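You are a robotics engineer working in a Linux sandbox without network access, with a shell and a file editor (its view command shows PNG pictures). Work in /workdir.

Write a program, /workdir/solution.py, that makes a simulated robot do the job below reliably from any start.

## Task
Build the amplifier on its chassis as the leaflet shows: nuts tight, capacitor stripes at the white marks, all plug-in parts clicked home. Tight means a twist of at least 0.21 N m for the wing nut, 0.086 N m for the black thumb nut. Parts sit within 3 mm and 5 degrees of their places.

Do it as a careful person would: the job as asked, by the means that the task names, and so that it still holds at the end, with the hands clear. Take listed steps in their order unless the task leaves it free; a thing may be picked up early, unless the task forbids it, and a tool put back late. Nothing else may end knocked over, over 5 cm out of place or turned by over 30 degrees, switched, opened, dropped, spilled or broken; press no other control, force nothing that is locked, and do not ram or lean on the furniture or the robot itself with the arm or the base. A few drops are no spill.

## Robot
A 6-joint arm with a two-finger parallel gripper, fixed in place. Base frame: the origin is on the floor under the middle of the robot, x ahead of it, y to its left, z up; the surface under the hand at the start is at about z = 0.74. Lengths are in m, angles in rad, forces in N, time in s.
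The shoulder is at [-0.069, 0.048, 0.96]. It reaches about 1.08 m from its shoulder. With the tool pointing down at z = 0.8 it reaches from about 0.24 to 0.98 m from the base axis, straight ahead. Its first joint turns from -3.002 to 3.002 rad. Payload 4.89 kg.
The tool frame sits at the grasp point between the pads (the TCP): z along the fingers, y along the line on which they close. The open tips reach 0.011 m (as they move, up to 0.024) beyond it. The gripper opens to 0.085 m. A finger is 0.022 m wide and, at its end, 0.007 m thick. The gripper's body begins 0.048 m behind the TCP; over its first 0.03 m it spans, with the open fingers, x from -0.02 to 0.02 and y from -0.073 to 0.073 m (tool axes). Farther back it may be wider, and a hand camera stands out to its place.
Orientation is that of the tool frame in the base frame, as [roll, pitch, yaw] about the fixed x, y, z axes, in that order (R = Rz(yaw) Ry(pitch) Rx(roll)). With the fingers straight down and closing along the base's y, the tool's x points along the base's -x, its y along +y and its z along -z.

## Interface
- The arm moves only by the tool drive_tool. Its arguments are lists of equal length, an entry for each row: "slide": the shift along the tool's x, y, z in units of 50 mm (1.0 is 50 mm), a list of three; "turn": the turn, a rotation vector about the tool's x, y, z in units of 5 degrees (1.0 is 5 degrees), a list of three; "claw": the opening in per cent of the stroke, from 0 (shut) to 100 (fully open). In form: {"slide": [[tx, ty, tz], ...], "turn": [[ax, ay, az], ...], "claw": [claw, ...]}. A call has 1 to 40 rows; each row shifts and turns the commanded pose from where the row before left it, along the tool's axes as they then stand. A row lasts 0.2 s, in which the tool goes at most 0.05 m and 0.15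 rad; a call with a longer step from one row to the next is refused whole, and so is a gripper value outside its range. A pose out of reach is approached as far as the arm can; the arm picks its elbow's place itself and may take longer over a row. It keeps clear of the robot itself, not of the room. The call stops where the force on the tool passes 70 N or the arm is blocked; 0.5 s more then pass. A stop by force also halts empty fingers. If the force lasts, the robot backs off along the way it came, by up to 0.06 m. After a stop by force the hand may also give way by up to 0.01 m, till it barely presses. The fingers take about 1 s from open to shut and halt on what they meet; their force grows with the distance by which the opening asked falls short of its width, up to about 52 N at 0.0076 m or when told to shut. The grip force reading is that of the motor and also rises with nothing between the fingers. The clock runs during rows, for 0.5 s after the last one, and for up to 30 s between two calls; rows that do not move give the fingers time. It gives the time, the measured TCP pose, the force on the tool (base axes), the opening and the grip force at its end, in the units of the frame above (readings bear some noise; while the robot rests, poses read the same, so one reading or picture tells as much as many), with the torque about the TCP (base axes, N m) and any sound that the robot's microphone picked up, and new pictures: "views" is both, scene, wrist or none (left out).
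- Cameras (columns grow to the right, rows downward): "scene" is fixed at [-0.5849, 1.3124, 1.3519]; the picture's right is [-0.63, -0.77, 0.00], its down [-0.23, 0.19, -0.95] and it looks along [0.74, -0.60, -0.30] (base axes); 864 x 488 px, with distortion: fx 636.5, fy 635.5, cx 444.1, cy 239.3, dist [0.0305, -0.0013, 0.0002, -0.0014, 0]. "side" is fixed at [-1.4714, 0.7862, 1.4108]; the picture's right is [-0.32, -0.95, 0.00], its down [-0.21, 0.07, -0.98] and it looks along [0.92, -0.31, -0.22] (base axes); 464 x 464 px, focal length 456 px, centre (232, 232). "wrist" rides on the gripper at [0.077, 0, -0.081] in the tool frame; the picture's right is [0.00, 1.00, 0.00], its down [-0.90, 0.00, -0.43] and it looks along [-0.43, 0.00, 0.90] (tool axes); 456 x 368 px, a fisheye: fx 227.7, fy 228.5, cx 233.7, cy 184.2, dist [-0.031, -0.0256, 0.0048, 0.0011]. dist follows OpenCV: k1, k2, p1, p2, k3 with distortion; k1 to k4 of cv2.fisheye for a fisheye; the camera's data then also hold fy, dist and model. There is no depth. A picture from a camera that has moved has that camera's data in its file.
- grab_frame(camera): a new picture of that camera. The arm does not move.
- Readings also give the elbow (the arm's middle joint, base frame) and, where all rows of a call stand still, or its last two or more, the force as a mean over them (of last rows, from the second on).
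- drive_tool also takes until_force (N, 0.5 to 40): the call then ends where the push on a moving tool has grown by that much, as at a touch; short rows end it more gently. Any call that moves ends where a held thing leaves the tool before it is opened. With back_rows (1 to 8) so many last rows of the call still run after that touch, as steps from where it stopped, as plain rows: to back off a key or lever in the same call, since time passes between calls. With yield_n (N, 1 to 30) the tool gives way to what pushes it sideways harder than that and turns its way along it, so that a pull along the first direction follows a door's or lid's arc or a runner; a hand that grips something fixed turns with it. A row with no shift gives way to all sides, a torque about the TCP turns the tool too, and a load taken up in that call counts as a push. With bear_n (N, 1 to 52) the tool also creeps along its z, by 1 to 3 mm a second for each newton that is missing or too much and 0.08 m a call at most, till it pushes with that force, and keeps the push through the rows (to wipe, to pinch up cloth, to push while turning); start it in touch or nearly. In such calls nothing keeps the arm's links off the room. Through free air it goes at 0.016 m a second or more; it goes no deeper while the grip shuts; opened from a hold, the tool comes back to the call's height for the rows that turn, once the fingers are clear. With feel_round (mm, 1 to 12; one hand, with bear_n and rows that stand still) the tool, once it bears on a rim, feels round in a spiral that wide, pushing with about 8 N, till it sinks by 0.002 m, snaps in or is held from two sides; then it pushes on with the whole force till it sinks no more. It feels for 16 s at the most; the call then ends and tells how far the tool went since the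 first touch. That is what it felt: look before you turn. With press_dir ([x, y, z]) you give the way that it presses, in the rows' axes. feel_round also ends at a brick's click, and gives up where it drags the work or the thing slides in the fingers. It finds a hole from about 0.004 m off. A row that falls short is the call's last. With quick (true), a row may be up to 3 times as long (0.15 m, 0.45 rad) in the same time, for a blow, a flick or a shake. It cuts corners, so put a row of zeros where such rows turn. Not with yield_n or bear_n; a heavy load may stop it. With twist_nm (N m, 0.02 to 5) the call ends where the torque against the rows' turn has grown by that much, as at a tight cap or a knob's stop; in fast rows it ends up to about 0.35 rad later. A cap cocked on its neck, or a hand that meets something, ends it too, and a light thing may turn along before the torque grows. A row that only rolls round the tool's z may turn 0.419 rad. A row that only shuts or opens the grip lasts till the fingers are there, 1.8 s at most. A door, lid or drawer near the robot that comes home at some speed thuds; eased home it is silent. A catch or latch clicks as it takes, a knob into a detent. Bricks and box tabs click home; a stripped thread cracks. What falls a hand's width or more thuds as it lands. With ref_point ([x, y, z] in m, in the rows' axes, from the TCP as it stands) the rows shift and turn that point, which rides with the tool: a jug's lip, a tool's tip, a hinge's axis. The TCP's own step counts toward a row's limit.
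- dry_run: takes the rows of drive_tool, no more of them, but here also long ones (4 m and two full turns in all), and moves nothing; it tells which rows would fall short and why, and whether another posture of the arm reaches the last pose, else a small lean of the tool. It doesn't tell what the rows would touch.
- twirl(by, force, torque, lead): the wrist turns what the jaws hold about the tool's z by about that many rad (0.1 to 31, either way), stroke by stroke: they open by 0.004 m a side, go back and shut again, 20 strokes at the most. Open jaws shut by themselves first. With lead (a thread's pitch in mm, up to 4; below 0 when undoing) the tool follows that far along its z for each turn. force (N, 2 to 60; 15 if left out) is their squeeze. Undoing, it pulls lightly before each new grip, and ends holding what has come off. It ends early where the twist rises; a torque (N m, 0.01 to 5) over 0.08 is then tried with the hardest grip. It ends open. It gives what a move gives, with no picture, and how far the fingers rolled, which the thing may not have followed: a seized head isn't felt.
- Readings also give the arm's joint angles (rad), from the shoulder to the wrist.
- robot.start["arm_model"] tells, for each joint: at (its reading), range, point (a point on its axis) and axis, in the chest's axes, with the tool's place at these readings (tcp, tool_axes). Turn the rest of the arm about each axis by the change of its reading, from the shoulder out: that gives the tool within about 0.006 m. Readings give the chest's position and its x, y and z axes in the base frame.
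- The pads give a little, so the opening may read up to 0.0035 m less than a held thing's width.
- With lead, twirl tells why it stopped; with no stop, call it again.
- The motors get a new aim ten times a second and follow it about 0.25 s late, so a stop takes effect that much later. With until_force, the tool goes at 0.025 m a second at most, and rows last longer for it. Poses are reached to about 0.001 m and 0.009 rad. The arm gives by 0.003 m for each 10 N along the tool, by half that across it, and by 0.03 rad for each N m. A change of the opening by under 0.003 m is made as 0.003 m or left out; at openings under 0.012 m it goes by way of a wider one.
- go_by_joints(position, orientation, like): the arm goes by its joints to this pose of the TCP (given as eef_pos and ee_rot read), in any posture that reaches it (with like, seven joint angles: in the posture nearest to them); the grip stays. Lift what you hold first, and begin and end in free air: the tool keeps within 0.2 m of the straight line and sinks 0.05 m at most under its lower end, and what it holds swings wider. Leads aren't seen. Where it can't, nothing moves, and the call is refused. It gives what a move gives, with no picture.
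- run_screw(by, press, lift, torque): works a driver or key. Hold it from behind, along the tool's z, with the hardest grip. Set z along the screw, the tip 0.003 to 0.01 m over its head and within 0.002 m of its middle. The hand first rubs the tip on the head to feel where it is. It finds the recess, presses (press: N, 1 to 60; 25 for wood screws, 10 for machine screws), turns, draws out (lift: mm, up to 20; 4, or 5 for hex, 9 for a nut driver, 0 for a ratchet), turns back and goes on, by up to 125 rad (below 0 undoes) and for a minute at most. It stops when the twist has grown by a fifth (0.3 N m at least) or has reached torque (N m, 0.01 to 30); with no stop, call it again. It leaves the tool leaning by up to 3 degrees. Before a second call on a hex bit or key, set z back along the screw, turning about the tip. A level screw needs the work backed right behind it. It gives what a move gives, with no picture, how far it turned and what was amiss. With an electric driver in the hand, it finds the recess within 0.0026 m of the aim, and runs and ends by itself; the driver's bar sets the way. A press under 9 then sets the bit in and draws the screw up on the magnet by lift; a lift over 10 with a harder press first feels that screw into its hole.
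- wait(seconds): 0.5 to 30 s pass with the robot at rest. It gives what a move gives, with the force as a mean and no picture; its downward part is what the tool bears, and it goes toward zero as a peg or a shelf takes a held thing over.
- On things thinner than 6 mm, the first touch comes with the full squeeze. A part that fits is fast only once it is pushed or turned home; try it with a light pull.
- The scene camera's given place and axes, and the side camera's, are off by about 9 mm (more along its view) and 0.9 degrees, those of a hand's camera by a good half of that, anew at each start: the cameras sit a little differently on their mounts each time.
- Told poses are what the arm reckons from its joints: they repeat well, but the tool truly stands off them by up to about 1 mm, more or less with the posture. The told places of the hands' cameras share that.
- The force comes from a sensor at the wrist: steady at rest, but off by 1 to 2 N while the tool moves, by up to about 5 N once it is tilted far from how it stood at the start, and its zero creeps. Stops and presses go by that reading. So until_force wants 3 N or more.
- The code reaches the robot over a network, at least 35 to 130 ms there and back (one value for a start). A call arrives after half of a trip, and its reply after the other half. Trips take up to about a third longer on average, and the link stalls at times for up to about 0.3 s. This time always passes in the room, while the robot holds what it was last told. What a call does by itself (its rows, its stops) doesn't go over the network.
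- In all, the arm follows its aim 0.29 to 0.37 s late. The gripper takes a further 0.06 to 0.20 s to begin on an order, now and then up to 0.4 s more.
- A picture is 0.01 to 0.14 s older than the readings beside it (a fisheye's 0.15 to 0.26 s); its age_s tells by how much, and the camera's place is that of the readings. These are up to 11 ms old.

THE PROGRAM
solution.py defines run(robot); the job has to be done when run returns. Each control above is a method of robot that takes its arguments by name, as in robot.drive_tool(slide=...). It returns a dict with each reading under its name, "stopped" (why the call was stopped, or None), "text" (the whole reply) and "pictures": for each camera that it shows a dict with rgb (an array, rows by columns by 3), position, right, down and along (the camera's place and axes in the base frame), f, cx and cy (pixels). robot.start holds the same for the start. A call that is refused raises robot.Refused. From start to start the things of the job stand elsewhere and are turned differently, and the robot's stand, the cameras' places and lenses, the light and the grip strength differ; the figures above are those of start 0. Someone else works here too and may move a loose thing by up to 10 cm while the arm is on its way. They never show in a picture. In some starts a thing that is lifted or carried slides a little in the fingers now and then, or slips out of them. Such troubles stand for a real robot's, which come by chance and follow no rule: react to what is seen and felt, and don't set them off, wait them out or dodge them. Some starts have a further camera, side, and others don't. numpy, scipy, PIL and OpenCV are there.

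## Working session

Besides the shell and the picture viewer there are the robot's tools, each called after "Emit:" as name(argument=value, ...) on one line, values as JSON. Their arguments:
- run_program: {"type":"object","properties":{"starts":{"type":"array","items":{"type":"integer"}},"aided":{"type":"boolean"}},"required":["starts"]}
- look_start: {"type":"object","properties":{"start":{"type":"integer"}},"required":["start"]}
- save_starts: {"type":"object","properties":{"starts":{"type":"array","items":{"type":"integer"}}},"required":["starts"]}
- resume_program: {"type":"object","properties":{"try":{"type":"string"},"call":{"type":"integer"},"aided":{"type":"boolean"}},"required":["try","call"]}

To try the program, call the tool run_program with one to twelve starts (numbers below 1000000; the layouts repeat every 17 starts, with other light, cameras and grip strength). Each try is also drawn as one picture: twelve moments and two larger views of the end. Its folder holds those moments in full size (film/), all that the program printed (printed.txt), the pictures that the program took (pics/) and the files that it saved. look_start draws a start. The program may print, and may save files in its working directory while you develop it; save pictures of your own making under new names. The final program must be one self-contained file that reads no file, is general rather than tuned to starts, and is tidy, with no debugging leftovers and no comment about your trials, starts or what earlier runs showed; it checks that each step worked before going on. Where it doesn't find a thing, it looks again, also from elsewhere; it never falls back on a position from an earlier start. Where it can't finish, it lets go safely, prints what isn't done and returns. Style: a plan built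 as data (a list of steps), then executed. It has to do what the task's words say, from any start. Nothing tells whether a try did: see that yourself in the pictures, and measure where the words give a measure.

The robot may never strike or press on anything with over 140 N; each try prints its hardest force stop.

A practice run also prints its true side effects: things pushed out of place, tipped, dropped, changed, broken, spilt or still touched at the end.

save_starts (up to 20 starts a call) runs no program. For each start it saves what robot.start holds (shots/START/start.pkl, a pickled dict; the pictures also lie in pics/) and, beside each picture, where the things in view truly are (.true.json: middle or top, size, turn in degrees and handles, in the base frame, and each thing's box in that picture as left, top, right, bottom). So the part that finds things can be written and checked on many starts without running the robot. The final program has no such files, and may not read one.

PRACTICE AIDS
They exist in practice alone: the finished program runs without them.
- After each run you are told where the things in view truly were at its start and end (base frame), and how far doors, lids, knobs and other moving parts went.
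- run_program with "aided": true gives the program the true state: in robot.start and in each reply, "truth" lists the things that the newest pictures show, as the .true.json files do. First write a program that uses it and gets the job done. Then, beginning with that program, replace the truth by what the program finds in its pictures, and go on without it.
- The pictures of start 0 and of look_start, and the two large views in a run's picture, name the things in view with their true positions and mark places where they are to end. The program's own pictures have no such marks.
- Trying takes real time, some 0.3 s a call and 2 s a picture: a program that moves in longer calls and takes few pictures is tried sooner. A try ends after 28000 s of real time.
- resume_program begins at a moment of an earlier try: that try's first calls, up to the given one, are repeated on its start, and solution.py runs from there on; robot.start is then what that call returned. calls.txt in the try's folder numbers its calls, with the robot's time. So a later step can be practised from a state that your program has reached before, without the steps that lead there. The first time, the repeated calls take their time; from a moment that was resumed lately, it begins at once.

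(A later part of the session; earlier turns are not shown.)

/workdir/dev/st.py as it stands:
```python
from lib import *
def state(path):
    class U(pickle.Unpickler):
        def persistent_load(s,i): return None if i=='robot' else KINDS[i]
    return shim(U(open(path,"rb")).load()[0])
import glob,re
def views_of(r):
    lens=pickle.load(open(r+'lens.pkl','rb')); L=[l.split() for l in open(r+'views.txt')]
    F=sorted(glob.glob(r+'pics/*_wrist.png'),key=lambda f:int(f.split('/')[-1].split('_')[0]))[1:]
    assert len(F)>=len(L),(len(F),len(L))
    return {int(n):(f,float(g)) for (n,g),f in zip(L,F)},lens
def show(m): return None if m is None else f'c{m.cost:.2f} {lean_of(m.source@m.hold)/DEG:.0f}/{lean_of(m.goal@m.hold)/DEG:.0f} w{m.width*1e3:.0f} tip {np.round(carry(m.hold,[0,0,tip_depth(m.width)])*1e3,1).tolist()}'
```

```bash
cd /workdir; cat src/p30*.py src/p90*.py
```

```text
# ---------------------------------------------------------------- the kit (millimetres)

UPRIGHT, INVERTED = np.eye(4), turn(math.pi * X)
X_UP, X_DOWN = turn(-90 * DEG * Y), turn(90 * DEG * Y)
Y_UP = turn(90 * DEG * X)
SPINS = 24


class Grip:
    """Two opposite faces of a part: the axis through them, their distance and their extent.

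    The pads must cover the least share of that extent. A grip with a cost is a makeshift for a
    part that lies far off or close to another. One with a dip is for faces so low that the tips
    may bear on what the part lies on.
    """

    def __init__(self, axis, width, corner, opposite, least=0.25, cost=0.0, dip=0.0):
        self.axis, self.width, self.least, self.cost, self.dip = axis, width * MM, least, cost, dip * MM
        self.opening = min(STROKE, self.width + 0.007)
        steps = [np.linspace(a, b, 1 if a == b else 7) for a, b in zip(corner, opposite)]
        self.patch = np.array(list(itertools.product(*steps))) * MM


@dataclass(eq=False)
class Kind:
    """A part's frame has its origin under its middle and z along the way it is put on.

    colours: the paints to look out for; stances: the ways it can rest; twins: how many turns about
    z leave it the same; two_ended: so does turning it over; cylinder: it can be gripped from all
    round; rests: how high over the bench it may be laid out; sure: the merit that close views of
    it must reach; squeeze: how far under its width the fingers are told to shut; tilts: the angles
    about x (degrees) from which it rights itself; tumbles: more ways it can rest after a fall;
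    cradled: what it rests on is as wide as itself, so the fingers have to stay over that.
    """
    name: str
    colours: str
    solids: list
    grips: list = ()
    stances: tuple = (UPRIGHT,)
    twins: int = 1
    two_ended: bool = False
    cylinder: bool = False
    rests: tuple = (0.0,)
    sure: float = 0.5
    squeeze: float = 0.01
    tilts: tuple = (0,)
    tumbles: tuple = ()
    cradled: bool = False

    def __post_init__(self):
        self.corners = np.vstack([solid.corners for solid in self.solids])
        self.middle = (self.corners.min(0) + self.corners.max(0)) / 2
        self.radius = lengths(self.corners - self.middle).max()
        self.skin = np.vstack([solid.edges(np.ones(3), 0.014)[0] for solid in self.solids])
        self.core = np.vstack([solid.middle + share * (solid.corners - solid.middle)
                               for solid in self.solids for share in (0.45, 0.8)])

    def middle_at(self, pose):
        return carry(pose, self.middle)

    def lowest(self, pose):
        return carry(pose, self.corners)[:, 2].min()

    def highest(self, pose):
        return carry(pose, self.corners)[:, 2].max()

    def resting(self, orientation, place, level):
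        """The pose with this orientation whose middle is over a place and that rests on a level."""
        pose = shift(*-self.middle_at(orientation)) @ orientation
        return shift(place[0], place[1], level - self.lowest(pose)) @ pose

    def turned_over(self, pose):
        return pose @ turned_about(UPRIGHT, self.middle * Z, math.pi * X)

    def same_as(self, pose):
        """All poses in which the part fills the same place."""
        ends = [pose] + [self.turned_over(pose)] * self.two_ended
        return [end @ turn(k * math.tau / self.twins * Z) for end in ends for k in range(self.twins)]


DARK, PALE = 'black navy', 'steel grey white fins paper chassis'
STUDS = [(x, y) for x in (-96, 96) for y in (-61, 61)]
BOARD_X, BOLT_X = 47, -118
WING_OUTLINE = np.array([(1.2, 5), (8.7, 5), (15.8, 11), (15.6, 16), (6, 16)])
STRIPE = [(5.8, -2.65), (11.7, -4.7), (12.5, 0), (11.7, 4.7), (5.8, 2.65)]
STRIPE_TOP = 40.2
POTS = (-20, 5, 30)

CHASSIS = Kind('chassis', 'chassis', [
    Solid('chassis', (323, 163), (4, 8.2), sharp=False),
    Solid('chassis', (323.8, 3), (4, 38.7), (0, 80.7)),
    Solid('chassis', (323.8, 3), (4, 17.2), (0, -80.7)),
    *[Solid('chassis', (3, 158.4), (4, 17.2), (x, 0)) for x in (-160.4, 160.4)],
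    *[Solid('brass', 9.3, (8, 20), (BOARD_X + x, y)) for x, y in STUDS],
    *[Solid('steel', 3.5, (20, 27.5), (BOARD_X + x, y)) for x, y in STUDS],
    Solid('steel', 3.2, (8, 53), (BOLT_X, 0)),
    *[Solid(paint, 9.4, (82.2, 93.8), (27.9, 50 + 24 * k), axis=1)
      for k, paint in enumerate(('red', 'black', 'red', 'black'))]])
PAD = Kind('rubber pad', DARK, [Solid('black', 56, (0, 4), bore=6.3)],
           [Grip(Y, 56, (0, 0, 0), (0, 0, 4), dip=1.5)],
           twins=SPINS, two_ended=True, cylinder=True, rests=(0.02, 0.0), sure=0.7, squeeze=0.006)
RING = Kind('ring transformer', 'orange red', [
    Solid('orange', 57.5, (0.6, 29.3), bore=10, sharp=False), Solid('black', 23.4, (0, 29.9), bore=7.6)],
    [Grip(Y, 57.5, (0, 0, 8), (0, 0, 22))], twins=SPINS, two_ended=True, cylinder=True)
DISC = Kind('clamp disc', PALE, [Solid('steel', 48, (0, 4), bore=6.2)],
            [Grip(Y, 48, (0, 0, 0), (0, 0, 4), dip=1.5)],
            twins=SPINS, two_ended=True, cylinder=True, rests=(0.02, 0.0), sure=0.6, squeeze=0.006)
WING_NUT = Kind('wing nut', PALE, [
    Solid('steel', 12, (0, 9), bore=4), Solid('steel', WING_OUTLINE, (-1.75, 1.75), axis=1),
    Solid('steel', WING_OUTLINE[::-1] * (1, -1), (-1.75, 1.75), axis=1)],
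    [Grip(X, 32, (0, -4, 11.5), (0, 4, 15.5), least=0.7),
     Grip(X, 32, (0, -1.5, 11.5), (0, 1.5, 15.5), least=0.5, cost=2),
     *[Grip(turn(skew * DEG * Z)[:3, 0], 32, (0, -1.5, 11.5), (0, 1.5, 15.5), least=0.9, cost=2, dip=1.3)
       for skew in (-8, 8)],
     Grip(Z, 16, (-8, -1.5, 8), (8, 1.5, 8), least=0.8, cost=2),
     Grip(Y, 3.5, (-8, 0, 11), (8, 0, 16), least=0.6, cost=2)],
    (*[Y_UP @ turn(roll * DEG * Z) for roll in (-16, 16, 0)], UPRIGHT),
    twins=2, sure=0.36, tilts=(0, -15, 15, -30, 30), tumbles=(turn(124 * DEG * X), INVERTED))
BOARD = Kind('main board', 'green', [
    Solid('green', (210, 140), (0, 2)),
    *[Solid('black', 32, (2, 10), (-15, y), bore=26) for y in (-40, 40)],
    *[Solid('white', (5, 10), (2, 10), (3, y)) for y in (-40, 40)],
    Solid('fins', (20, 12), (2, 26), (-15, 0)),
    Solid('black', (36, 20), (2, 8), (-66, 28), bore=(30, 14)),
    Solid('black', (38, 38), (2, 5), (-66, -30)),
    *[Solid('steel', size, (5, top), (-66 + end * x, fuse + y)) for end in (-1, 1) for fuse in (-41, -19)
      for size, top, x, y in (((6, 2.9), 12.3, 13, -5.2), ((6, 2.9), 12.3, 13, 5.2),
                              ((6, 6.5), 9, 13, 0), ((2.2, 7.2), 11.9, 17.8, 0))],
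    *[Solid('white', (10, 48), (2, 10), (x, 30), bore=(3, 41)) for x in (30, 68)],
    *[Solid('white', (15, 29), (2, 7), (x, -34), bore=(9, 23)) for x in (22, 74)]],
    [Grip(Y, 12, (-25, 0, 10), (-5, 0, 26)), Grip(X, 20, (-15, -6, 10), (-15, 6, 26))])
THUMB_NUT = Kind('thumb nut', DARK, [
    Solid('black', 8.8, (0, 8.4), bore=4.3), Solid('black', 15.2, (8.4, 18.6)),
    Solid('black', 13.2, (18.6, 20), bore=4.3)],
    [Grip(Y, 15.6, (0, 0, 8.5), (0, 0, 20)), Grip(Z, 20, (-3, -3, 10), (3, 3, 10), cost=2)],
    (X_UP, UPRIGHT, INVERTED), twins=SPINS, cylinder=True, sure=0.77)
FUSE = Kind('fuse', PALE, [
    Solid('white', 5.8, (6.7, 25.3)), Solid('steel', 6.2, (0, 6.7)), Solid('steel', 6.2, (25.3, 32))],
    [Grip(Z, 32, (-2, -2, 16), (2, 2, 16)), Grip(Y, 6, (-2, 0, 14), (2, 0, 18), cost=2)], (X_UP,),
    twins=SPINS, two_ended=True, cylinder=True, rests=(0.01, 0.0), squeeze=0.005, cradled=True)
RELAY = Kind('relay', 'blue', [
    Solid('black', (28.8, 12.8), (0, 3.5)), Solid('blue', (28.3, 12), (3.5, 26.3))],
    [Grip(X, 29, (0, -6, 8), (0, 6, 27)), Grip(Y, 13, (-10, 0, 8), (10, 0, 27)),
     Grip(Z, 26.6, (-8, -5, 13.3), (8, 5, 13.3), cost=2)],
    (Y_UP, UPRIGHT, X_UP, INVERTED), twins=2)
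COVER = Kind('fuse cover', 'yellow gold', [Solid('yellow', (44.8, 44.8), (0, 18.4))],
             [Grip(Y, 45, (-10, 0, 4), (10, 0, 19))], twins=4, tumbles=(X_UP, INVERTED))
CAPACITOR = Kind('capacitor', f'{DARK} {PALE}', [
    Solid('navy', 23.9, (0, 39)), Solid('navy', 25, (4, 4.01), sharp=False),
    Solid('white', STRIPE, (1.5, STRIPE_TOP))],
    [Grip(Y, 24.4, (0, 0, 10), (0, 0, 40)), Grip(Z, 40, (-6, -6, 20), (6, 6, 20), cost=2)],
    (X_UP, UPRIGHT, INVERTED), cylinder=True, sure=0.3)
CARD = Kind('amplifier card', f'red gold {PALE}', [
    Solid('gold', (2, 40.3), (0.1, 8.6)), Solid('red', (2, 50.1), (8.6, 43.6)),
    Solid('fins', (3, 38.2), (15.6, 43.5), (2.5, 0)), Solid('black', (2.6, 16), (20, 36), (-2.3, 0)),
    *[Solid('fins', (6.6, 1.4), (15.6, 43.5), (7.3, 4.6 * k), sharp=abs(k) == 4) for k in range(-4, 5)]],
    [Grip(Y, 38, (4, 0, 20), (10.5, 0, 40)), Grip(Y, 50, (-1, 0, 20), (1, 0, 40), cost=2),
     Grip(Z, 43.6, (-1, -8, 21.8), (1, 8, 21.8), cost=2)], (X_UP, X_DOWN), sure=0.35)
CONTROL = Kind('control board', 'blue', [
    Solid('blue', (80, 30), (9, 11)), Solid('yellow', (7, 22), (11, 21), (-35, 0)),
    *[Solid('black', (8, 22), (0, 9), (x, 0)) for x in (-26, 26)],
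    *[Solid('steel', (13, 13), (11, 18.4), (x, 0)) for x in POTS],
    *[Solid('steel', 6, (18.4, 31), (x, 0)) for x in POTS]],
    [Grip(Y, 13, (-1, 0, 12.5), (11, 0, 18.4)), Grip(X, 6, (5, 0, 20), (5, 0, 31), cost=2),
     Grip(X, 80, (0, -12, 10), (0, 12, 10), cost=2)],
    sure=0.4, tilts=(0, -30, 30), tumbles=tuple(turn(roll * DEG * X) for roll in (-124, -68, 68, 124)))
GREY_KNOB, ORANGE_KNOB = (
    Kind(f'{paint} knob', colours,
         [Solid(paint, 15.6, (0, 10.4), bore=6.4), Solid(paint, 14.4, (10.4, 14.9))],
         [Grip(Y, 16, (0, 0, 2), (0, 0, 12)), Grip(Z, 15, (-4, -4, 7.5), (4, 4, 7.5), cost=2)],
         twins=SPINS, cylinder=True, tilts=(0, 15, 30), tumbles=(X_UP, INVERTED))
    for paint, colours in (('grey', f'navy {PALE}'), ('orange', 'orange red')))

CARD_RACK = Kind('card rack', 'wood', [
    Solid('wood', (90, 64), (0, 8)),
    *[Solid('wood', (9.6, 48.5), (8, 16), (x, 0), bore=(3, 42)) for x in (-27.5, 17.5)],
    *[Solid('wood', (6, 24), (8, 24), (x, 0)) for x in (-19.7, 25.3)]])
FUSE_RACK = Kind('fuse rack', 'wood', [
    Solid('wood', (40, 60), (0, 5)),
    *[Solid('wood', (6, 3), (5, 13), (x, y)) for x in (-13, 13) for y in (-21.3, -10.7, 10.7, 21.3)]])
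STAND = Kind('stand of pad and disc', 'wood', [
    Solid('wood', (138, 60), (0, 8)), *[Solid('wood', 28, (8, 20), (x, 0)) for x in (-42.5, 42.5)]])
LEAFLET = Kind('leaflet', 'paper', [Solid('paper', [(0, 0), (190, 0), (146, 265)], (-212, 212), axis=0)])
# ---------------------------------------------------------------- fitting parts

PITCH = 0.8 * MM
# Pushes (N): by the pads' friction, with the open tips on a part's ledge, and with the shut tips.
PUSH_IN_GRIP, PUSH_ON_LEDGE, PUSH_WITH_TIPS = 31, 46, 50


@dataclass
class Wrench:
    """How the fingers turn a nut: their gap on it, shut on it and clear of it, the height of their
    tips over its base, and the twist to reach (N m), which is well over what counts as tight."""
    width: float
    squeeze: float
    opening: float
    height: float
    twist: float


WRENCHES = {WING_NUT: Wrench(0.0035, 0.0, 0.039, 0.0105, 0.32),
            THUMB_NUT: Wrench(0.0156, 0.006, 0.0205, 0.013, 0.12)}


@dataclass
class Step:
    """A part goes to a seat in the frame of a base. Heights over the seat (mm): at entry, it would
    meet a rim if it were off; at rest, it comes to bear if it is not."""
    name: str
    method: str
    kind: Kind
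    base: Kind
    seat: np.ndarray
    entry: float
    rest: float = 0.0
    lean: float = 0.02


class Builder:
    """Carries out steps. Each method ends with the part fitted, or raises a Setback."""

    def __init__(self, robot, plan):
        counts = {step.kind: sum(other.kind is step.kind for other in plan) for step in plan}
        self.pilot = Pilot(robot)
        self.scout = Scout(self.pilot, counts)
        self.handler = Handler(self.pilot, self.scout)
        self.arm, self.world, self.planner = self.pilot.arm, self.pilot.world, self.pilot.planner

    def do(self, step):
        base = self.world.fitted(step.base)
        self.scout.record_assembly()
        self.handler.fetch(step.kind, above(base.pose @ step.seat, step.rest * MM), step.lean)
        part, seat = self.pilot.held, inverse(base.pose) @ above(self.handler.move.goal, -step.rest * MM)
        getattr(self, step.method)(step, base, seat)
        if step.kind is not WING_NUT:
            part.pose = base.pose @ seat
        part.fitted = True

    def line_up(self, step, base, seat):
        """Holds the part over its seat and measures both in one picture. Returns the seat's pose."""
        self.pilot.travel(above(base.pose @ seat @ self.pilot.hold, max(step.entry + 5, 20) * MM))
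        self.arm.follow([], rest=1)
        view = self.arm.look()
        held = (step.kind.solids, self.handler.measure_hold(view))
        pose, fit = fit_pose([view], base.kind.solids, base.pose,
                             around=[held, *self.world.scene(base.middle, [base], 0.2)])
        if fit < 0:
            raise Setback(f'the {base.kind.name} is not where it was')
        self.world.move_assembly(base, pose)
        self.arm.go_exactly(above(base.pose @ seat @ self.pilot.hold, (step.entry + 2) * MM))
        return base.pose @ seat

    def height_over(self, goal):
        """How high the held part is over its goal, in millimetres."""
        return (self.handler.held_pose[2, 3] - goal[2, 3]) / MM

    def bring_in(self, step, base, seat):
        """Lowers the held part over its bolt or pins, till it rests."""
        goal, highest = self.line_up(step, base, seat), step.rest + min(3.0, 0.55 * (step.entry - step.rest))
        self.handler.sink((step.entry - step.rest + 6) * MM, 4, 0.002)
        if highest < self.height_over(goal) < step.entry + 1.5:
            self.handler.feel_round(8)
        if not step.rest - 3 < self.height_over(goal) < highest:
            raise Setback(f'the {step.kind.name} stopped {self.height_over(goal):.1f} mm over its seat')
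        return goal

    def lay(self, step, base, seat):
        self.bring_in(step, base, seat)
        self.handler.let_go()

    def plug(self, step, base, seat):
        """Pushes a part in. Only one that has passed its socket's rim gets more than a grip's push."""
        goal, handler = self.line_up(step, base, seat), self.handler

        def on_rim():
            return not handler.snapped and self.height_over(goal) > step.entry - 2.5

        handler.sink((step.entry + 3) * MM, PUSH_IN_GRIP, 0.002)
        if on_rim():
            handler.feel_round(PUSH_IN_GRIP)
        handler.ease()
        if on_rim() or not handler.snapped and self.height_over(goal) < -1:
            raise Setback(f'the {step.kind.name} stopped {self.height_over(goal):.1f} mm over its seat')
        if step.kind is CONTROL and not handler.snapped:
            handler.sink(0.003, PUSH_ON_LEDGE, 0.002)
            if not handler.snapped:
                raise Setback('the control board does not click home')
        part = handler.let_go()
        if not handler.snapped:
            handler.press(part, np.r_[goal[:2, 3], step.kind.highest(goal)], PUSH_WITH_TIPS, 0.002)

    def clip_in(self, step, base, seat):
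        """A fuse has hardly any play between its end stops. So it comes down off its middle, which
        gets one end into its clip, slides up to that end's stop, and is then pressed home."""
        handler = self.handler
        goal = self.line_up(step, base, shift(0.0012) @ seat)
        handler.sink((step.entry + 3) * MM, 20, 0.002)
        if self.height_over(goal) > step.entry + 3:
            raise Setback(f'the fuse stopped {self.height_over(goal):.1f} mm over its seat')
        if not handler.snapped:
            handler.shove(-base.pose[:3, 0], 0.0032, 14)
        fuse, seated = handler.let_go(), base.pose @ seat
        if not handler.snapped:
            handler.press(fuse, np.r_[FUSE.middle_at(seated)[:2], FUSE.highest(seated)], 22, 0.001)

    def screw_on(self, step, base, seat):
        goal = self.bring_in(step, base, seat)
        nut = self.handler.let_go()
        nut.pose[2, 3] = goal[2, 3]
        wrench, thread = WRENCHES[nut.kind], step.rest * MM / PITCH * math.tau
        turned, tight = self.tighten(nut, wrench, thread)
        self.arm.grip(wrench.opening)
        self.handler.withdraw()
        if not tight or turned < 0.7 * thread:
            trouble = Setback if turned < 1 else Impasse
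            raise trouble(f'the {nut.kind.name} is not home and tight after {turned / math.tau:.1f} turns')

    def stroke(self, nut, wrench):
        """The tool's pose on the seated nut, and the widest span of rolls, half a turn at most."""
        tips = place_of(nut.pose) + (wrench.height + tip_depth(wrench.width) - tip_depth(wrench.opening)) * Z
        tool, rolls, room = self.planner.rolls_over(tips, wrench.opening, nut)
        spans = [(rolls[first], rolls[last]) for first, last in itertools.combinations(range(len(rolls)), 2)
                 if rolls[last] - rolls[first] < math.pi + 0.01 and room[first:last + 1].min() > 0]
        if not spans:
            raise Setback(f'there is no room to turn the {nut.kind.name}')
        return tool, *max(spans, key=lambda span: span[1] - span[0] - 0.01 * abs(span[0] + span[1]))

    def tighten(self, nut, wrench, thread):
        """Turns a nut down a thread (rad) by strokes. Returns how far it went and whether it is tight.

        A quick stroke ends where the twist rises. That takes the load off, so the twist is then
        built up again in small steps, till it lasts, or has often peaked far over its mark.
        """
        arm, (tool, first, last) = self.arm, self.stroke(nut, wrench)

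        def roll_of(pose):
            return heading((inverse(tool) @ pose)[:3, 0])

        def on_nut():
            return above(tool, max(0, thread - turned) * PITCH / math.tau) @ turn(roll * Z)

        def rolled(angle):
            return [arm.aim @ turn(angle * part * Z) for part in (0.5, 1)]

        roll = first + (roll_of(nut.pose) - first) % math.pi * (nut.kind is WING_NUT)
        turned, wary, peaks = 0.0, 0, 0
        self.pilot.travel(above(on_nut(), 0.03), wrench.opening)
        if not self.pilot.go_warily(on_nut()):
            return turned, False
        slack = arm.steady_twist()
        arm.grip(wrench.squeeze)
        for _ in range(250):
            if abs(arm.gap - wrench.width) > 0.003 or turned > 1.6 * thread:
                break
            if wary:
                arm.follow(rolled(min(last - roll, 0.08))[1:], rest=1, loaded=True)
            else:
                arm.follow(rolled(last - roll), pace=0.12, rest=1, loaded=True, twist_nm=wrench.twist)
            turned, roll = turned + roll_of(arm.pose) - roll, roll_of(arm.pose)
            nut.pose = nut.pose @ turn((roll_of(nut.pose) - roll) * Z)
            snug = 'torque' in (arm.stopped or '') or arm.twist - slack > 0.55 * wrench.twist
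            if wary and arm.twist - slack > 1.5 * wrench.twist:
                peaks += 1
                if peaks > 5 or arm.steady_twist() - slack > wrench.twist:
                    return turned, True
            wary = 4 if snug else max(0, wary - 1)
            if roll > last - 0.03:
                arm.grip(wrench.opening)
                back, roll = first - roll, first
                if not arm.follow([*rolled(back), on_nut()], pace=0.12):
                    break
                arm.grip(wrench.squeeze)
        return turned, False

    def attempt(self, action, *arguments, times=6):
        """Repeats an action that meets with setbacks, and returns whether it came off."""
        try:
            for _ in range(times):
                try:
                    action(*arguments)
                    return True
                except Setback as setback:
                    print(f'Setback: {setback}.')
                self.clear_up()
        except Impasse as impasse:
            print(f'Giving up: {impasse}.')
        return False

    def clear_up(self):
        for _ in range(3):
            try:
                return self.handler.recover()
            except Setback as setback:
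                print(f'Setback while clearing up: {setback}.')
        raise Impasse('the hand does not get clear')

    def leave(self):
        """Lets go of what may still be held, as low as can be, and takes the hand clear."""
        if self.pilot.held:
            self.pilot.go_warily(above(self.arm.aim, self.world.level - self.arm.aim[2, 3]))
            self.arm.grip(self.handler.move.opening)
        self.arm.follow([above(self.arm.aim, max(0, HIGH - 0.06 - self.arm.aim[2, 3]))], pace=0.02, rest=2)


# ---------------------------------------------------------------- the job, as the leaflet shows it

def at(x, y, z, stance=UPRIGHT):
    return shift(x * MM, y * MM, z * MM) @ stance


PLAN = [
    Step('rubber pad on the bolt', 'lay', PAD, CHASSIS, at(BOLT_X, 0, 8), entry=45, rest=2),
    Step('ring transformer on the pad', 'lay', RING, CHASSIS, at(BOLT_X, 0, 12), entry=41),
    Step('clamp disc on the transformer', 'lay', DISC, CHASSIS, at(BOLT_X, 0, 42), entry=11, rest=2),
    Step('wing nut', 'screw_on', WING_NUT, CHASSIS, at(BOLT_X, 0, 46), entry=7.3, rest=5),
    Step('main board on the studs', 'lay', BOARD, CHASSIS, at(BOARD_X, 0, 20), entry=9, lean=LEAN_LIMIT),
    Step('back thumb nut', 'screw_on', THUMB_NUT, CHASSIS, at(BOARD_X - 96, 61, 22), entry=7.3, rest=5),
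    Step('front thumb nut', 'screw_on', THUMB_NUT, CHASSIS, at(BOARD_X + 96, -61, 22), entry=7.3, rest=5),
    Step('back fuse', 'clip_in', FUSE, BOARD, at(-50, -19, 12.2, X_UP), entry=4.5, rest=2.6),
    Step('front fuse', 'clip_in', FUSE, BOARD, at(-50, -41, 12.2, X_UP), entry=4.5, rest=2.6),
    Step('relay', 'plug', RELAY, BOARD, at(-66, 28, 2), entry=6),
    Step('fuse cover', 'plug', COVER, BOARD, at(-66, -30, 2.5), entry=10),
    Step('back capacitor', 'plug', CAPACITOR, BOARD, at(-15, 40, 2.5), entry=8.5),
    Step('front capacitor', 'plug', CAPACITOR, BOARD, at(-15, -40, 2.5), entry=8.5),
    Step('left amplifier card', 'plug', CARD, BOARD, at(30, 30, 2.5), entry=8.5, lean=LEAN_LIMIT),
    Step('right amplifier card', 'plug', CARD, BOARD, at(68, 30, 2.5), entry=8.5, lean=LEAN_LIMIT),
    Step('control board', 'plug', CONTROL, BOARD, at(46, -34, 2.5), entry=5),
    Step('left grey knob', 'plug', GREY_KNOB, CONTROL, at(POTS[0], 0, 21.3), entry=10),
    Step('middle grey knob', 'plug', GREY_KNOB, CONTROL, at(POTS[1], 0, 21.3), entry=10),
    Step('orange knob', 'plug', ORANGE_KNOB, CONTROL, at(POTS[2], 0, 21.3), entry=10),
]


def run(robot):
    builder, left = Builder(robot, PLAN), list(PLAN)
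    if builder.attempt(builder.scout.take_stock, times=2):
        while left and builder.attempt(builder.do, left[0]):
            print(f'Done: {left.pop(0).name}.')
    builder.leave()
    print('Not done: ' + ', '.join(step.name for step in left) + '.' if left else 'The amplifier is built.')
```

```bash
cd /workdir; cat dev/job.py; cat dev/ver.py; ls runs/060_start125 | head -30; ls runs/060_start125/pics | wc -l
```

```text
"""dev wrapper: logs, overlays, states for resuming"""
import lib, io, traceback, builtins
from lib import *
S=G(dict(seen={},n=0,clock=0,truth=[],fits=[],b=None,k=0,t0=time.time(),hook=None,drop=False,times=4,pdrop=0,drops={},rng=np.random.default_rng()))
def log(*a): open('log.txt','a').write(f'{S.n} '+' '.join(str(x) for x in a)+'\n')
def r1(x,k=1): return np.round(np.array(x,float)*k,1).tolist()
class Proxy:
    def __init__(s,r): s.r=r; s.start=r.start; s.Refused=r.Refused
    def __getattr__(s,name):
        def call(**k):
            drop=name=='drive_tool' and S.drop and len(k['claw'])>=7
            if drop:
                n=len(k['claw']); i=int(S.rng.integers(0,max(1,n-5))); S.drop=False; k['claw']=(k['claw'][:i]+[min(100,S.b.handler.move.opening/STROKE*100+30)]*40)[:min(n,i+7)]
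                for a in ('slide','turn'): k[a]=k[a][:len(k['claw'])]
            S.n+=1; o=getattr(s.r,name)(**k); S.last=o
            if drop or 'left the tool' in (o.get('stopped') or ''): S.seen={}
            if drop: o['stopped']='TEST DROP: the held thing left the tool'
            S.clock=o.get('clock',S.clock)
            if name=='grab_frame': S.truth=o.get('truth',[]); S.pic=S.n; S.seen.update({(u['name'],*np.round(u['centre'],2)):u for u in S.truth})
            if o.get('stopped') and 'twist_nm' not in k: log('  stop:',o['stopped'][:60],r1(o['ft_force']),o['finger_gap'])
            if o.get('heard'): log('  heard:',o['heard'])
            return o
        return call
_fit=lib.fit_pose
def fit_pose_(views,solids,pose,leeway=ON_LEVEL,around=(),*a,**k):
    if k.get('strict'): return _fit(views,solids,pose,leeway,around,*a,**k)
    P,f=_fit(views,solids,pose,leeway,around,*a,**k); S.fits.append((views,solids,pose,P,f,around)); del S.fits[:-5]; return P,f
lib.fit_pose=fit_pose_
def draw(name,views,solids,P,around):
    try: cv2.imwrite(f'o{S.n:04d}_{name.replace(" ","")}.jpg',np.hstack([overlay(v,solids,P,around,size=300,label=f'{S.n} {name}') for v in views]))
    except Exception as e: log('draw',e)
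def vs_truth(t):
    c=[u for u in S.truth if length(np.array(u['centre'])-t.middle)<.025]
    if not c: return ''
    u=min(c,key=lambda u:length(np.array(u['centre'])-t.middle)); return f"| true {u['name'][-9:]} d{r1(t.middle-u['centre'],1e3)} tilt {u['tilt']}"+(f" dyaw {(heading(t.pose[:3,0])/DEG-u['yaw']+180)%360-180:.1f}" if t.kind is CAPACITOR and u['tilt']<9 else '')
def wrap(cls,name):
    def deco(f):
        old=getattr(cls,name); setattr(cls,name,lambda s,*a,**k:f(old,s,*a,**k))
    return deco
def inch(s,p): return r1(carry(inverse(S.b.scout.chassis.pose),p),1e3)
@wrap(Pilot,'travel')
def _(old,s,*a,**k):
    if s.held and S.pdrop and not S.drops.get(S.left) and S.rng.random()<S.pdrop: S.drop=True
    armed=S.drop
    try: return old(s,*a,**k)
    finally:
        if armed and not S.drop: S.drops[S.left]=1
        S.drop=False
@wrap(Arm,'look')
def _(old,s):
    v=old(s); v.name=str(S.n); open('views.txt','a').write(f'{S.n} {v.gap}\n'); return v
@wrap(Scout,'take_stock')
def _(old,s):
    old(s); pickle.dump(s.arm.lens,open('lens.pkl','wb')); log('stock',round(time.time()-S.t0),'s level',r1(s.world.level-.74,1e3),'mount',r1(as_six(s.arm.lens.error),1e3),[(t.kind.name[:7],round(float(t.likeness),2)) for t in s.world.things])
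@wrap(Scout,'examine')
def _(old,s,t):
    k,m,p0=t.kind,t.middle,t.pose; V=old(s,t)
    if t.fell: P_(open(f'ex{S.n:04d}.pkl','wb')).dump((S.b,V,t,p0,list(S.truth)))
    log(f' examine {k.name}->{t.kind.name} merit {t.merit:.2f} at',inch(s,t.middle),'moved',r1(t.middle-m,1e3),'z',r1(t.pose[2,:3]),'DOUBT'*bool(t.doubted),vs_truth(t))
    draw('ex '+t.kind.name,V,t.kind.solids,t.pose,s.world.scene(t.middle,[t])); return V
@wrap(Scout,'enter')
def _(old,s,views,kinds):
    before=list(s.world.things); t0=time.time(); old(s,views,kinds)
    if S.k: log(' enter',len(views),'views',kinds[0].name,[(round(float(t.likeness),2),inch(s,t.middle)) for t in s.world.things if t not in before],f'{time.time()-t0:.0f}s')
@wrap(Scout,'revisit')
def _(old,s,e):
    V=old(s,e); log('  FALL at',inch(s,s.fall),'truly',[(inch(s,np.array(u['centre'])),u['tilt']) for u in S.seen.values() if TRUE.get(u['name']) is PLAN[S.left].kind])
    P_(open(f"fall{S.n:04d}.pkl","wb")).dump((S.b,V,PLAN[S.left].kind,list(S.seen.values()))); return V
View.__getstate__=lambda s:{**s.__dict__,'images':{},'paints':None}
@wrap(Handler,'take')
def _(old,s,t,m,views):
    log(f' take cost {m.cost:.2f} lean {lean_of(m.source@m.hold)/DEG:.0f}/{lean_of(m.goal@m.hold)/DEG:.0f} w{m.width*1e3:.0f} tip',r1(carry(m.hold,[0,0,tip_depth(m.width)]),1e3)); old(s,t,m,views)
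    V,so,P0,P,f,ar=S.fits[-1]; log('   hover',r1(t.kind.middle_at(P)-t.kind.middle_at(P0),1e3),f'{f:.2f} last {Edges(V[-1],so,P,ar).score():.2f} gap',s.arm.gap,'F',r1(s.arm.force))
@wrap(Handler,'measure_hold')
def _(old,s,v):
    S.fits.clear()
    try: return old(s,v)
    finally:
        k=s.pilot.held.kind; txt=[]
        for V,so,P0,P,f,ar in S.fits:
            R=v.tool[:3,:3].T; txt+=[r1(R@(k.middle_at(P)-k.middle_at(P0)),1e3),r1(R@as_six(P@inverse(P0))[3:],1/DEG),f'{f:.2f}']
        if S.fits: draw('hold '+k.name,V,so,S.fits[0][3],ar); log('  hold',*txt,vs_truth(Thing(k,S.fits[0][3])))
@wrap(Builder,'line_up')
def _(old,s,step,base,seat):
    try:
        S.goal=g=old(s,step,base,seat); e=inverse(g)@s.handler.held_pose; log('  lined up: off',r1((step.kind.middle_at(s.handler.held_pose)-step.kind.middle_at(g))@base.pose[:3,:3],1e3)[:2],r1(as_six(e)[3:],1e3)); return g
    finally:
        V,so,P0,P,f,ar=S.fits[-1] if S.fits else [None]*6
        if so is base.kind.solids: log('  base',r1((place_of(P@seat)-place_of(P0@seat))@P[:3,:3],1e3),f'{f:.2f}'); draw('base',V,so,P,ar)
@wrap(Handler,'sink')
def _(old,s,depth,limit,step,*more):
    L=[]; go=s.pilot.go; z0=s.arm.pose[2,3]
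    def go_(*a,**k):
        go(*a,**k); h=(s.held_pose[2,3]-S.goal[2,3]) if s.pilot.held and limit!=2 else s.arm.pose[2,3]-z0
        L.append(f'{h*1e3:.1f}:{s.push:.0f}'+('*' if s.snapped else ''))
    s.pilot.go=go_
    try: old(s,depth,limit,step,*more)
    finally: del s.pilot.go; log('  sink',' '.join(L[-22:]),'F',r1(s.arm.force))
@wrap(Handler,'shove')
def _(old,s,way,*a):
    L=[]; go=s.pilot.go; p0=place_of(s.arm.pose)
    def go_(*a,**k):
        go(*a,**k); L.append(f'{(place_of(s.arm.pose)-p0)@way*1e3:.1f}:{-s.arm.force@way:.0f}({s.push:.0f})'+('*' if s.snapped else ''))
    s.pilot.go=go_
    try: old(s,way,*a)
    finally: del s.pilot.go; log('  shove',' '.join(L))
@wrap(Handler,'feel_round')
def _(old,s,f):
    p=s.held_pose; old(s,f); log('  FEEL',r1((place_of(s.held_pose)-place_of(p))@S.b.scout.chassis.pose[:3,:3],1e3),f'h {(s.held_pose[2,3]-S.goal[2,3])*1e3:.1f} push {s.push:.0f}','snap'*s.snapped)
@wrap(Handler,'press')
def _(old,s,*a):
    log('  PRESS'); r=old(s,*a); log('  pressed',r); return r
@wrap(Builder,'stroke')
def _(old,s,*a):
    r=old(s,*a); log('  span',r1(r[1:],1/DEG)); return r
@wrap(Builder,'tighten')
def _(old,s,*a):
    T=[]; st=s.arm.steady_twist; s.arm.steady_twist=lambda:(T.append(st()),T[-1])[1]; r=None
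    L=[]; fo=s.arm.follow
    def fo_(p,**k):
        ok=fo(p,**k)
        if p and k.get('loaded'): L.append(f"{'Q' if 'twist_nm' in k else ''}{s.arm.twist:.2f}{'' if ok else '!' if 'torque' in s.arm.stopped else '?'}")
        return ok
    s.arm.follow=fo_
    try: r=old(s,*a); return r
    finally: del s.arm.steady_twist,s.arm.follow; log('  strokes',len(L),' '.join(L[-24:]),'F',r1(s.arm.force)); log('  turned',r and (round(r[0],1),r[1]),'twists',np.round(T,2).tolist()[-16:],len(T),'gap',s.arm.gap)
class P_(pickle.Pickler):
    def persistent_id(s,o):
        if isinstance(o,Kind): return o.name
        if isinstance(o,Proxy) or (callable(o) and getattr(o,'__name__','')=='take_'): return 'robot'
def dump(b):
    P_(open(f'st{S.n:04d}.pkl','wb')).dump((b,S.n,S.k,S.left))
@wrap(Builder,'do')
def _(old,s,step):
    S.k+=1; S.left=PLAN.index(step); dump(s); log(f'== {step.name} clock {S.clock:.0f} real {time.time()-S.t0:.0f}'); return old(s,step)
def print_(*a):
    t=' '.join(map(str,a))
    if not t.startswith('Done'): log('!!',t); builtins.print(S.n,t.replace('Setback: ','')[:80])
lib.print=print_
def run(robot,state=None,upto=None):
    proxy=Proxy(robot); left=list(PLAN)
    try:
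        if state:
            class U(pickle.Unpickler):
                def persistent_load(s,i): return proxy if i=='robot' else KINDS[i]
            b,S.n,S.k,first=U(open(state,'rb')).load(); S.b=b; left=left[first:upto]; ok=True; shim(b)
        else: S.b=b=Builder(proxy,PLAN); ok=b.attempt(b.scout.take_stock,times=2); left=left[:upto]
        if S.hook: S.hook(b)
        while ok and left:
            if not b.attempt(b.do,left[0],times=S.times):
                print_('FAILED',left[0].name)
                if left[0].kind in (BOARD,CONTROL) or b.pilot.held: break
                b.scout.fall=None; b.world.snags=[]
                for t in b.world.things: t.fell=False
                if left[0].kind in (PAD,RING,DISC): left[:]=[left[0]]+PLAN[4:]
            left.pop(0)
        if not left and upto: S.left=upto; dump(b); return
        b.leave(); print_('left:',len(left),left[0].name if left else '','real',round(time.time()-S.t0))
        if not left:
            v=b.pilot.look_from(b.scout.within_reach(camera_at(carry(b.scout.chassis.pose,(0,-.07,.25)),heading(b.scout.chassis.pose[:3,1])))); cv2.imwrite('final.png',v.raw[...,::-1])
    except Exception: print_('CRASH'); builtins.print(traceback.format_exc()[-700:]); log(traceback.format_exc())
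from st import *
def pics(r): return sorted(glob.glob(r+'/pics/*_wrist.png'),key=lambda f:int(f.split('/')[-1].split('_')[0]))
def gauge(r):
    F=pics(r); lens=Lens(); prev=None
    for i,f in enumerate(F[1:12],1):
        v=loadp(f,lens); g=chassis_guess(v)
        if g is not None and prev is not None:
            C,s=fit_chassis(v,g)
            if s>.3: break
        prev=g
    V=[v]
    for f in F[i+1:i+26]:
        w=loadp(f,lens); e=carry(inverse(C),w.eye)
        if any(length(e[:2]-(x,y))<.004 and h-.004<e[2]<h+.1 for x,y,h,_,_ in GAUGING) and len(V)<7: V.append(w)
    return lens,fit_lens(lens,V,CHASSIS.solids,C),F
def records(F,lens,C):
    R=[]
    for f in F[30:]:
        d=json.load(open(f[:-4]+'.json')); e=carry(inverse(C),np.array(d['position']))
        if any(length(e-(x,y,.2))<.012 for x,y in OVER_ASSEMBLY): R.append(f)
    return R
if __name__=='__main__':
    r='/workdir/runs/058_start116'
    lens,C,F=gauge(r); print(as_six(lens.error))
    R=records(F,lens,C); V=[loadp(f,lens) for f in R[-2:]]+[loadp(r+'/pics/1262_wrist.png',lens,.02),loadp(r+'/pics/1297_wrist.png',lens,.014),loadp(r+'/pics/1378_wrist.png',lens,.014)]
    B,s=fit_pose(V[:2],BOARD.solids,C@PLAN[4].seat,ASKEW); print('board',as_six(inverse(C@PLAN[4].seat)@B),s)
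    T=[]
    others=[(st.kind.solids,B@st.seat) for st in PLAN[9:16]]
    for st in PLAN[13:15]:
        P,s=fit_pose(V,CARD.solids,B@st.seat,ASKEW,[(BOARD.solids,B)]+[o for o in others if length(place_of(o[1])-place_of(B@st.seat))>.001])
        x=as_six(inverse(B@st.seat)@P); print(st.name,x[:3]*1e3,x[3:]/DEG,s)
        T+=[overlay(v,CARD.solids,P,dots=False) for v in V[1:]]
    save('c116',grid(T,4))
calls.txt
film
film.png
pics
printed.txt
solution.py
340
```

```bash
cd /workdir; cat dev/st.py dev/sheet.py dev/t_rel.py dev/t_rack4.py; sed -n 1,80p dev/lib.py
```

```text
from lib import *
def state(path):
    class U(pickle.Unpickler):
        def persistent_load(s,i): return None if i=='robot' else KINDS[i]
    return shim(U(open(path,"rb")).load()[0])
import glob,re
def views_of(r):
    lens=pickle.load(open(r+'lens.pkl','rb')); L=[l.split() for l in open(r+'views.txt')]
    F=sorted(glob.glob(r+'pics/*_wrist.png'),key=lambda f:int(f.split('/')[-1].split('_')[0]))[1:]
    assert len(F)>=len(L),(len(F),len(L))
    return {int(n):(f,float(g)) for (n,g),f in zip(L,F)},lens
def show(m): return None if m is None else f'c{m.cost:.2f} {lean_of(m.source@m.hold)/DEG:.0f}/{lean_of(m.goal@m.hold)/DEG:.0f} w{m.width*1e3:.0f} tip {np.round(carry(m.hold,[0,0,tip_depth(m.width)])*1e3,1).tolist()}'
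import sys
from ver import *
r,a,b=sys.argv[1],int(sys.argv[2]),int(sys.argv[3]); step=int(sys.argv[4]) if len(sys.argv)>4 else 1; k=float(sys.argv[5]) if len(sys.argv)>5 else .5
T=[]
F=[f for f in pics('/workdir/runs/'+r) if a<=int(f.split('/')[-1].split('_')[0])<=b][::step]
for f in F[:36]:
    im=cv2.imread(f)[:320,40:420]; im=cv2.resize(im,None,fx=k,fy=k,interpolation=cv2.INTER_AREA); im=(255*(im/255.)**.8).astype(np.uint8); cv2.putText(im,f.split('/')[-1].split('_')[0],(3,14),0,.5,(255,255,255),1); T.append(im)
print(len(F)); save('sheet',grid(T,int(1400/T[0].shape[1])))
from ver import *
def stock(r):
    lens,C,F=gauge(r); V=[]
    for f in F[2:22]:
        v=loadp(f,lens); e=carry(inverse(C),v.eye)
        if .3<e[2]<.43 and lean_of(v.tool)<.05: V.append(v)
    return C,V
if __name__=='__main__':
    C,V=stock('/workdir/runs/060_start124'); print([np.round(carry(inverse(C),v.eye),2).tolist() for v in V])
    R=Relief(V,C); h=cv2.applyColorMap(np.uint8(np.clip(R.heights/.2,0,1)*255),cv2.COLORMAP_JET); h[~R.bench]=60
    far=sorted(V,key=lambda v:-carry(inverse(C),v.eye)[0])[:2]
    T=[]
    for v in far: T+=[v.raw[...,::-1],COLOURS[likeliest_paints(v)][...,::-1].astype(np.uint8)]
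    save('z124',grid([cv2.resize(t,(350,282),interpolation=cv2.INTER_AREA) for t in T]+[cv2.resize(h[::-1],(350,230),interpolation=cv2.INTER_NEAREST)],5))
from ver import *
def sc(v,mid,level):
    under=shift(*mid[:2],level)@turn(heading(v.tool[:3,1])*Z)
    return round(max(fit_pose([v],FUSE_RACK.solids,under@shift(0,y,0))[1] for y in (-.016,.016)),2)
def hov(v): 
    mid=carry(v.tool,(0,0,tip_depth(.032)-.002+HOVER)); return sc(v,mid,mid[2]-.013)
r='/workdir/runs/060_start124'; lens,C,F=gauge(r)
print('lifted',hov(loadp(r+'/pics/857_wrist.png',lens,.032)),'resting',hov(loadp(r+'/pics/846_wrist.png',lens,.039)))
for r in sorted(glob.glob('/workdir/runs/04[58]_*')+glob.glob('/workdir/runs/059*'))[-24:]:
    r+='/'
    try: W,lens=views_of(r)
    except Exception: continue
    L=open(r+'log.txt').read().split('\n'); ns=sorted(W)
    for i,l in enumerate(L):
        if 'take cost' in l and 'w32' in l and 'fuse' in L[i-1]:
            m=ns[ns.index(int(l.split()[0]))+1]; print(hov(loadp(W[m][0],lens,W[m][1])),end=' ')
"""loads the source parts into one namespace"""
import glob as _g, pickle, sys, os, time, json
for _f in sorted(_g.glob('/workdir/src/p*.py')):
    exec(compile(open(_f).read(),_f,'exec'))
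np.set_printoptions(precision=4,suppress=True,linewidth=170)
def loadv(f,lens,gap=0.085):
    d=pickle.load(open(f,'rb')); v=View(d['pic'],lens,d.get('gap',gap)); v.d=d; v.name=os.path.basename(f)[:-4]; return v
def grid(T,k):
    T=list(T); h=max(t.shape[0] for t in T); w=max(t.shape[1] for t in T)
    T=[np.pad(t,((0,h-t.shape[0]),(0,w-t.shape[1]),(0,0))) for t in T]
    while len(T)%k: T.append(T[0]*0)
    return np.vstack([np.hstack(T[i:i+k]) for i in range(0,len(T),k)])
def overlay(v,solids,pose,around=(),size=420,gamma=.75,box=None,label=None,dots=True):
    e=Edges(v,solids,pose,around,spacing=1.3)
    px=e.pixels if len(e.pixels) else v.pixels(place_of(pose))[None]
    c=(px.min(0)+px.max(0))/2; h=(px.max(0)-px.min(0)).max()/2+10
    if box is not None: c,h=box
    k=size/(2*h); M=np.array([[k,0,size/2-k*c[0]],[0,k,size/2-k*c[1]]])
    im=cv2.warpAffine(v.raw[...,::-1].copy(),M,(size,size),flags=cv2.INTER_CUBIC)
    im=(255*(im/255.)**gamma).astype(np.uint8)
    if len(e.pixels) and dots:
        s=e.support(np.zeros(len(e.pixels)))
        for p,q in zip(e.pixels,s):
            cv2.circle(im,tuple(int(a) for a in np.rint((M@np.r_[p,1])*8)),6,(0,255,0) if q>.2 else (0,255,255) if q>-.2 else (255,0,255),-1,cv2.LINE_AA,3)
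    cv2.putText(im,f'{label or getattr(v,"name","")} {e.score():.2f}',(3,14),0,.5,(255,255,255),1,cv2.LINE_AA)
    return im
def save(name,im): cv2.imwrite(f'/workdir/pics/{name}.png',im)
def fitdims(build,dims,views,pose,lens,fixed=(),cam=False,posedof=(1,1,0,0,0,1),iters=((2,4),(1,3),(1,2),(1,2)),perview=0.0003,around=(),sig=2.0):
    """dims: dict of mm values. Fits dims, pose and optionally the mount."""
    names=[k for k in dims if k not in fixed]; dims=dict(dims); nv=len(views); off=np.zeros((nv,3))
    for scale,reach in iters:
        S=build(**dims); E=[];J=[]
        pert=[build(**{**dims,k:dims[k]+1e-4}) for k in names]
        for vi,v in enumerate(views):
            P=shift(*off[vi])@pose
            e=Edges(v,S,P,around,scale=scale,reach=reach,spacing=3.137); 
            if not len(e.points): continue
            C=inverse(v.pose)@P; eye=carry(inverse(P),v.eye); cols=[]
            e.step=3.137*scale*length(place_of(P)-v.eye)/v.focal[0]; e.all_points=np.vstack([s.edges(eye,e.step)[0] for s in S if s.sharp]); e.kept=lengths(e.points[:,None]-e.all_points).argmin(1)
            for Sp in pert:
                pts=np.vstack([s.edges(eye,e.step)[0] for s in Sp if s.sharp])
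                if len(pts)!=len(e.all_points): cols.append(np.zeros(len(e.points))); continue
                cols.append(((v.project(carry(C,pts[e.kept]))-e.pixels)*e.across).sum(1)/1e-4)
            for a in np.eye(6): cols.append(e.predicted(inverse(v.pose)@turned_about(shift(*a[:3]*1e-6)@P,place_of(P),a[3:]*1e-6))/1e-6)
            for a in np.eye(6): cols.append(e.predicted(inverse(v.pose@nudge(a*1e-6))@P)/1e-6)
            B=np.zeros((len(e.points),3*nv))
            for k in range(3): B[:,3*vi+k]=cols[len(names)+k]
            E.append(e); J.append(np.c_[np.array(cols).T,B])
        lee=np.r_[np.full(len(names),sig),np.array(posedof)*[.01,.01,.01,.1,.1,.1]+1e-9,(np.array([.005]*3+[.02]*3) if cam else np.full(6,1e-9)),np.full(3*nv,perview+1e-9)]
        x=np.zeros(len(lee)); JJ=np.vstack(J); x0=np.r_[np.zeros(len(names)+12),off.ravel()]
        for slack in (2,1.2,.8,.5,.4,.4):
            F=[e.matches(j@x,slack) for e,j in zip(E,J)]
            r=(np.concatenate([f[0] for f in F])-JJ@x); w=np.concatenate([f[1] for f in F])/(1+(r/slack/scale)**2)/(.6*scale)**2
            N=JJ.T@(JJ*w[:,None])+np.diag(lee**-2.); x=x+np.linalg.solve(N,JJ.T@(w*r)-(x+x0)/lee**2)
        n=len(names)
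        for k,d in zip(names,x): dims[k]+=d
        pose=turned_about(shift(*x[n:n+3])@pose,place_of(pose)+x[n:n+3],x[n+3:n+6]); lens.error=lens.error@nudge(x[n+6:n+12]); off+=x[n+12:].reshape(-1,3)
    sd=np.sqrt(np.diag(np.linalg.inv(N)))
    print('rms',np.sqrt((w*r*r).sum()/w.sum()).round(3),'score',np.mean([e.score() for e in E]).round(2),'pose',as_six(pose),'mount',as_six(lens.error),'off sd mm',off.std(0)*1000)
    print(', '.join(f'{k}={dims[k]:.2f}'+(f'(±{s:.1f})' if s>.15 else '') for k,s in zip(names,sd)))
    return dims,pose,off
def ortho(v,pose,hx,hy,res,z=0):
    Xg,Yg=np.meshgrid(np.arange(-hx,hx,res),-np.arange(-hy,hy,res)-res*0)
    m=v.pixels(carry(pose,np.stack([Xg,Yg,Xg*0+z],-1))).astype(np.float32)
    return cv2.remap(v.raw[...,::-1].copy(),m[...,0],m[...,1],cv2.INTER_CUBIC)
def G(d): return type('o',(),d)
def loadp(f,lens,gap=0.085):
    d=json.load(open(f[:-4]+'.json')); d['rgb']=cv2.imread(f)[...,::-1].copy(); v=View(d,lens,gap); v.name=f.split('/')[-3][-7:]+'/'+f.split('/')[-1][:3]; return v
def survey(s):
    r=f'/workdir/data/{s}/'; lens=Lens(); C,lens.error=pickle.load(open(r+'cal.pkl','rb'))
    return C,[loadv(f,lens) for f in sorted(_g.glob(r+'sv*.pkl'))],[loadv(f,lens) for f in sorted(_g.glob(r+'cal?.pkl'))],pickle.load(open(r+'truth.pkl','rb'))
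TRUE={'rubber pad':PAD,'ring transformer':RING,'clamp disc':DISC,'green main board':BOARD,'wing nut':WING_NUT,'black thumb nut':THUMB_NUT,'yellow fuse cover':COVER,'blue relay':RELAY,'striped capacitor':CAPACITOR,'red amplifier card':CARD,'blue control board':CONTROL,'grey ribbed knob':GREY_KNOB,'orange ribbed knob':ORANGE_KNOB,'white ceramic fuse':FUSE}
KINDS={k.name:k for k in list(globals().values()) if isinstance(k,Kind)}
def world_of(s):
    "world from the truth-seeded poses"
    C,V,K,truth=survey(s); V=V+K[:1]; w=World(); R=Relief(V,C); w.things=[Thing(CHASSIS,C,True),Thing(LEAFLET,R.leaflet())]
    w.things+=[Thing(KINDS[n],P) for n,P in pickle.load(open('/workdir/dev/poses.pkl','rb'))[s] if n!='disc rest']
    F=sightings(V,CARD_RACK,.74,lambda p:length(p-carry(C,[.24,-.05,0]))<.06); w.things.append(Thing(CARD_RACK,F[0][1]))
    for t in w.things: R.leave_out(t.kind,t.pose,.012 if t.kind not in (PAD,DISC) else .02)
    w.take_relief(R); return w,C
```

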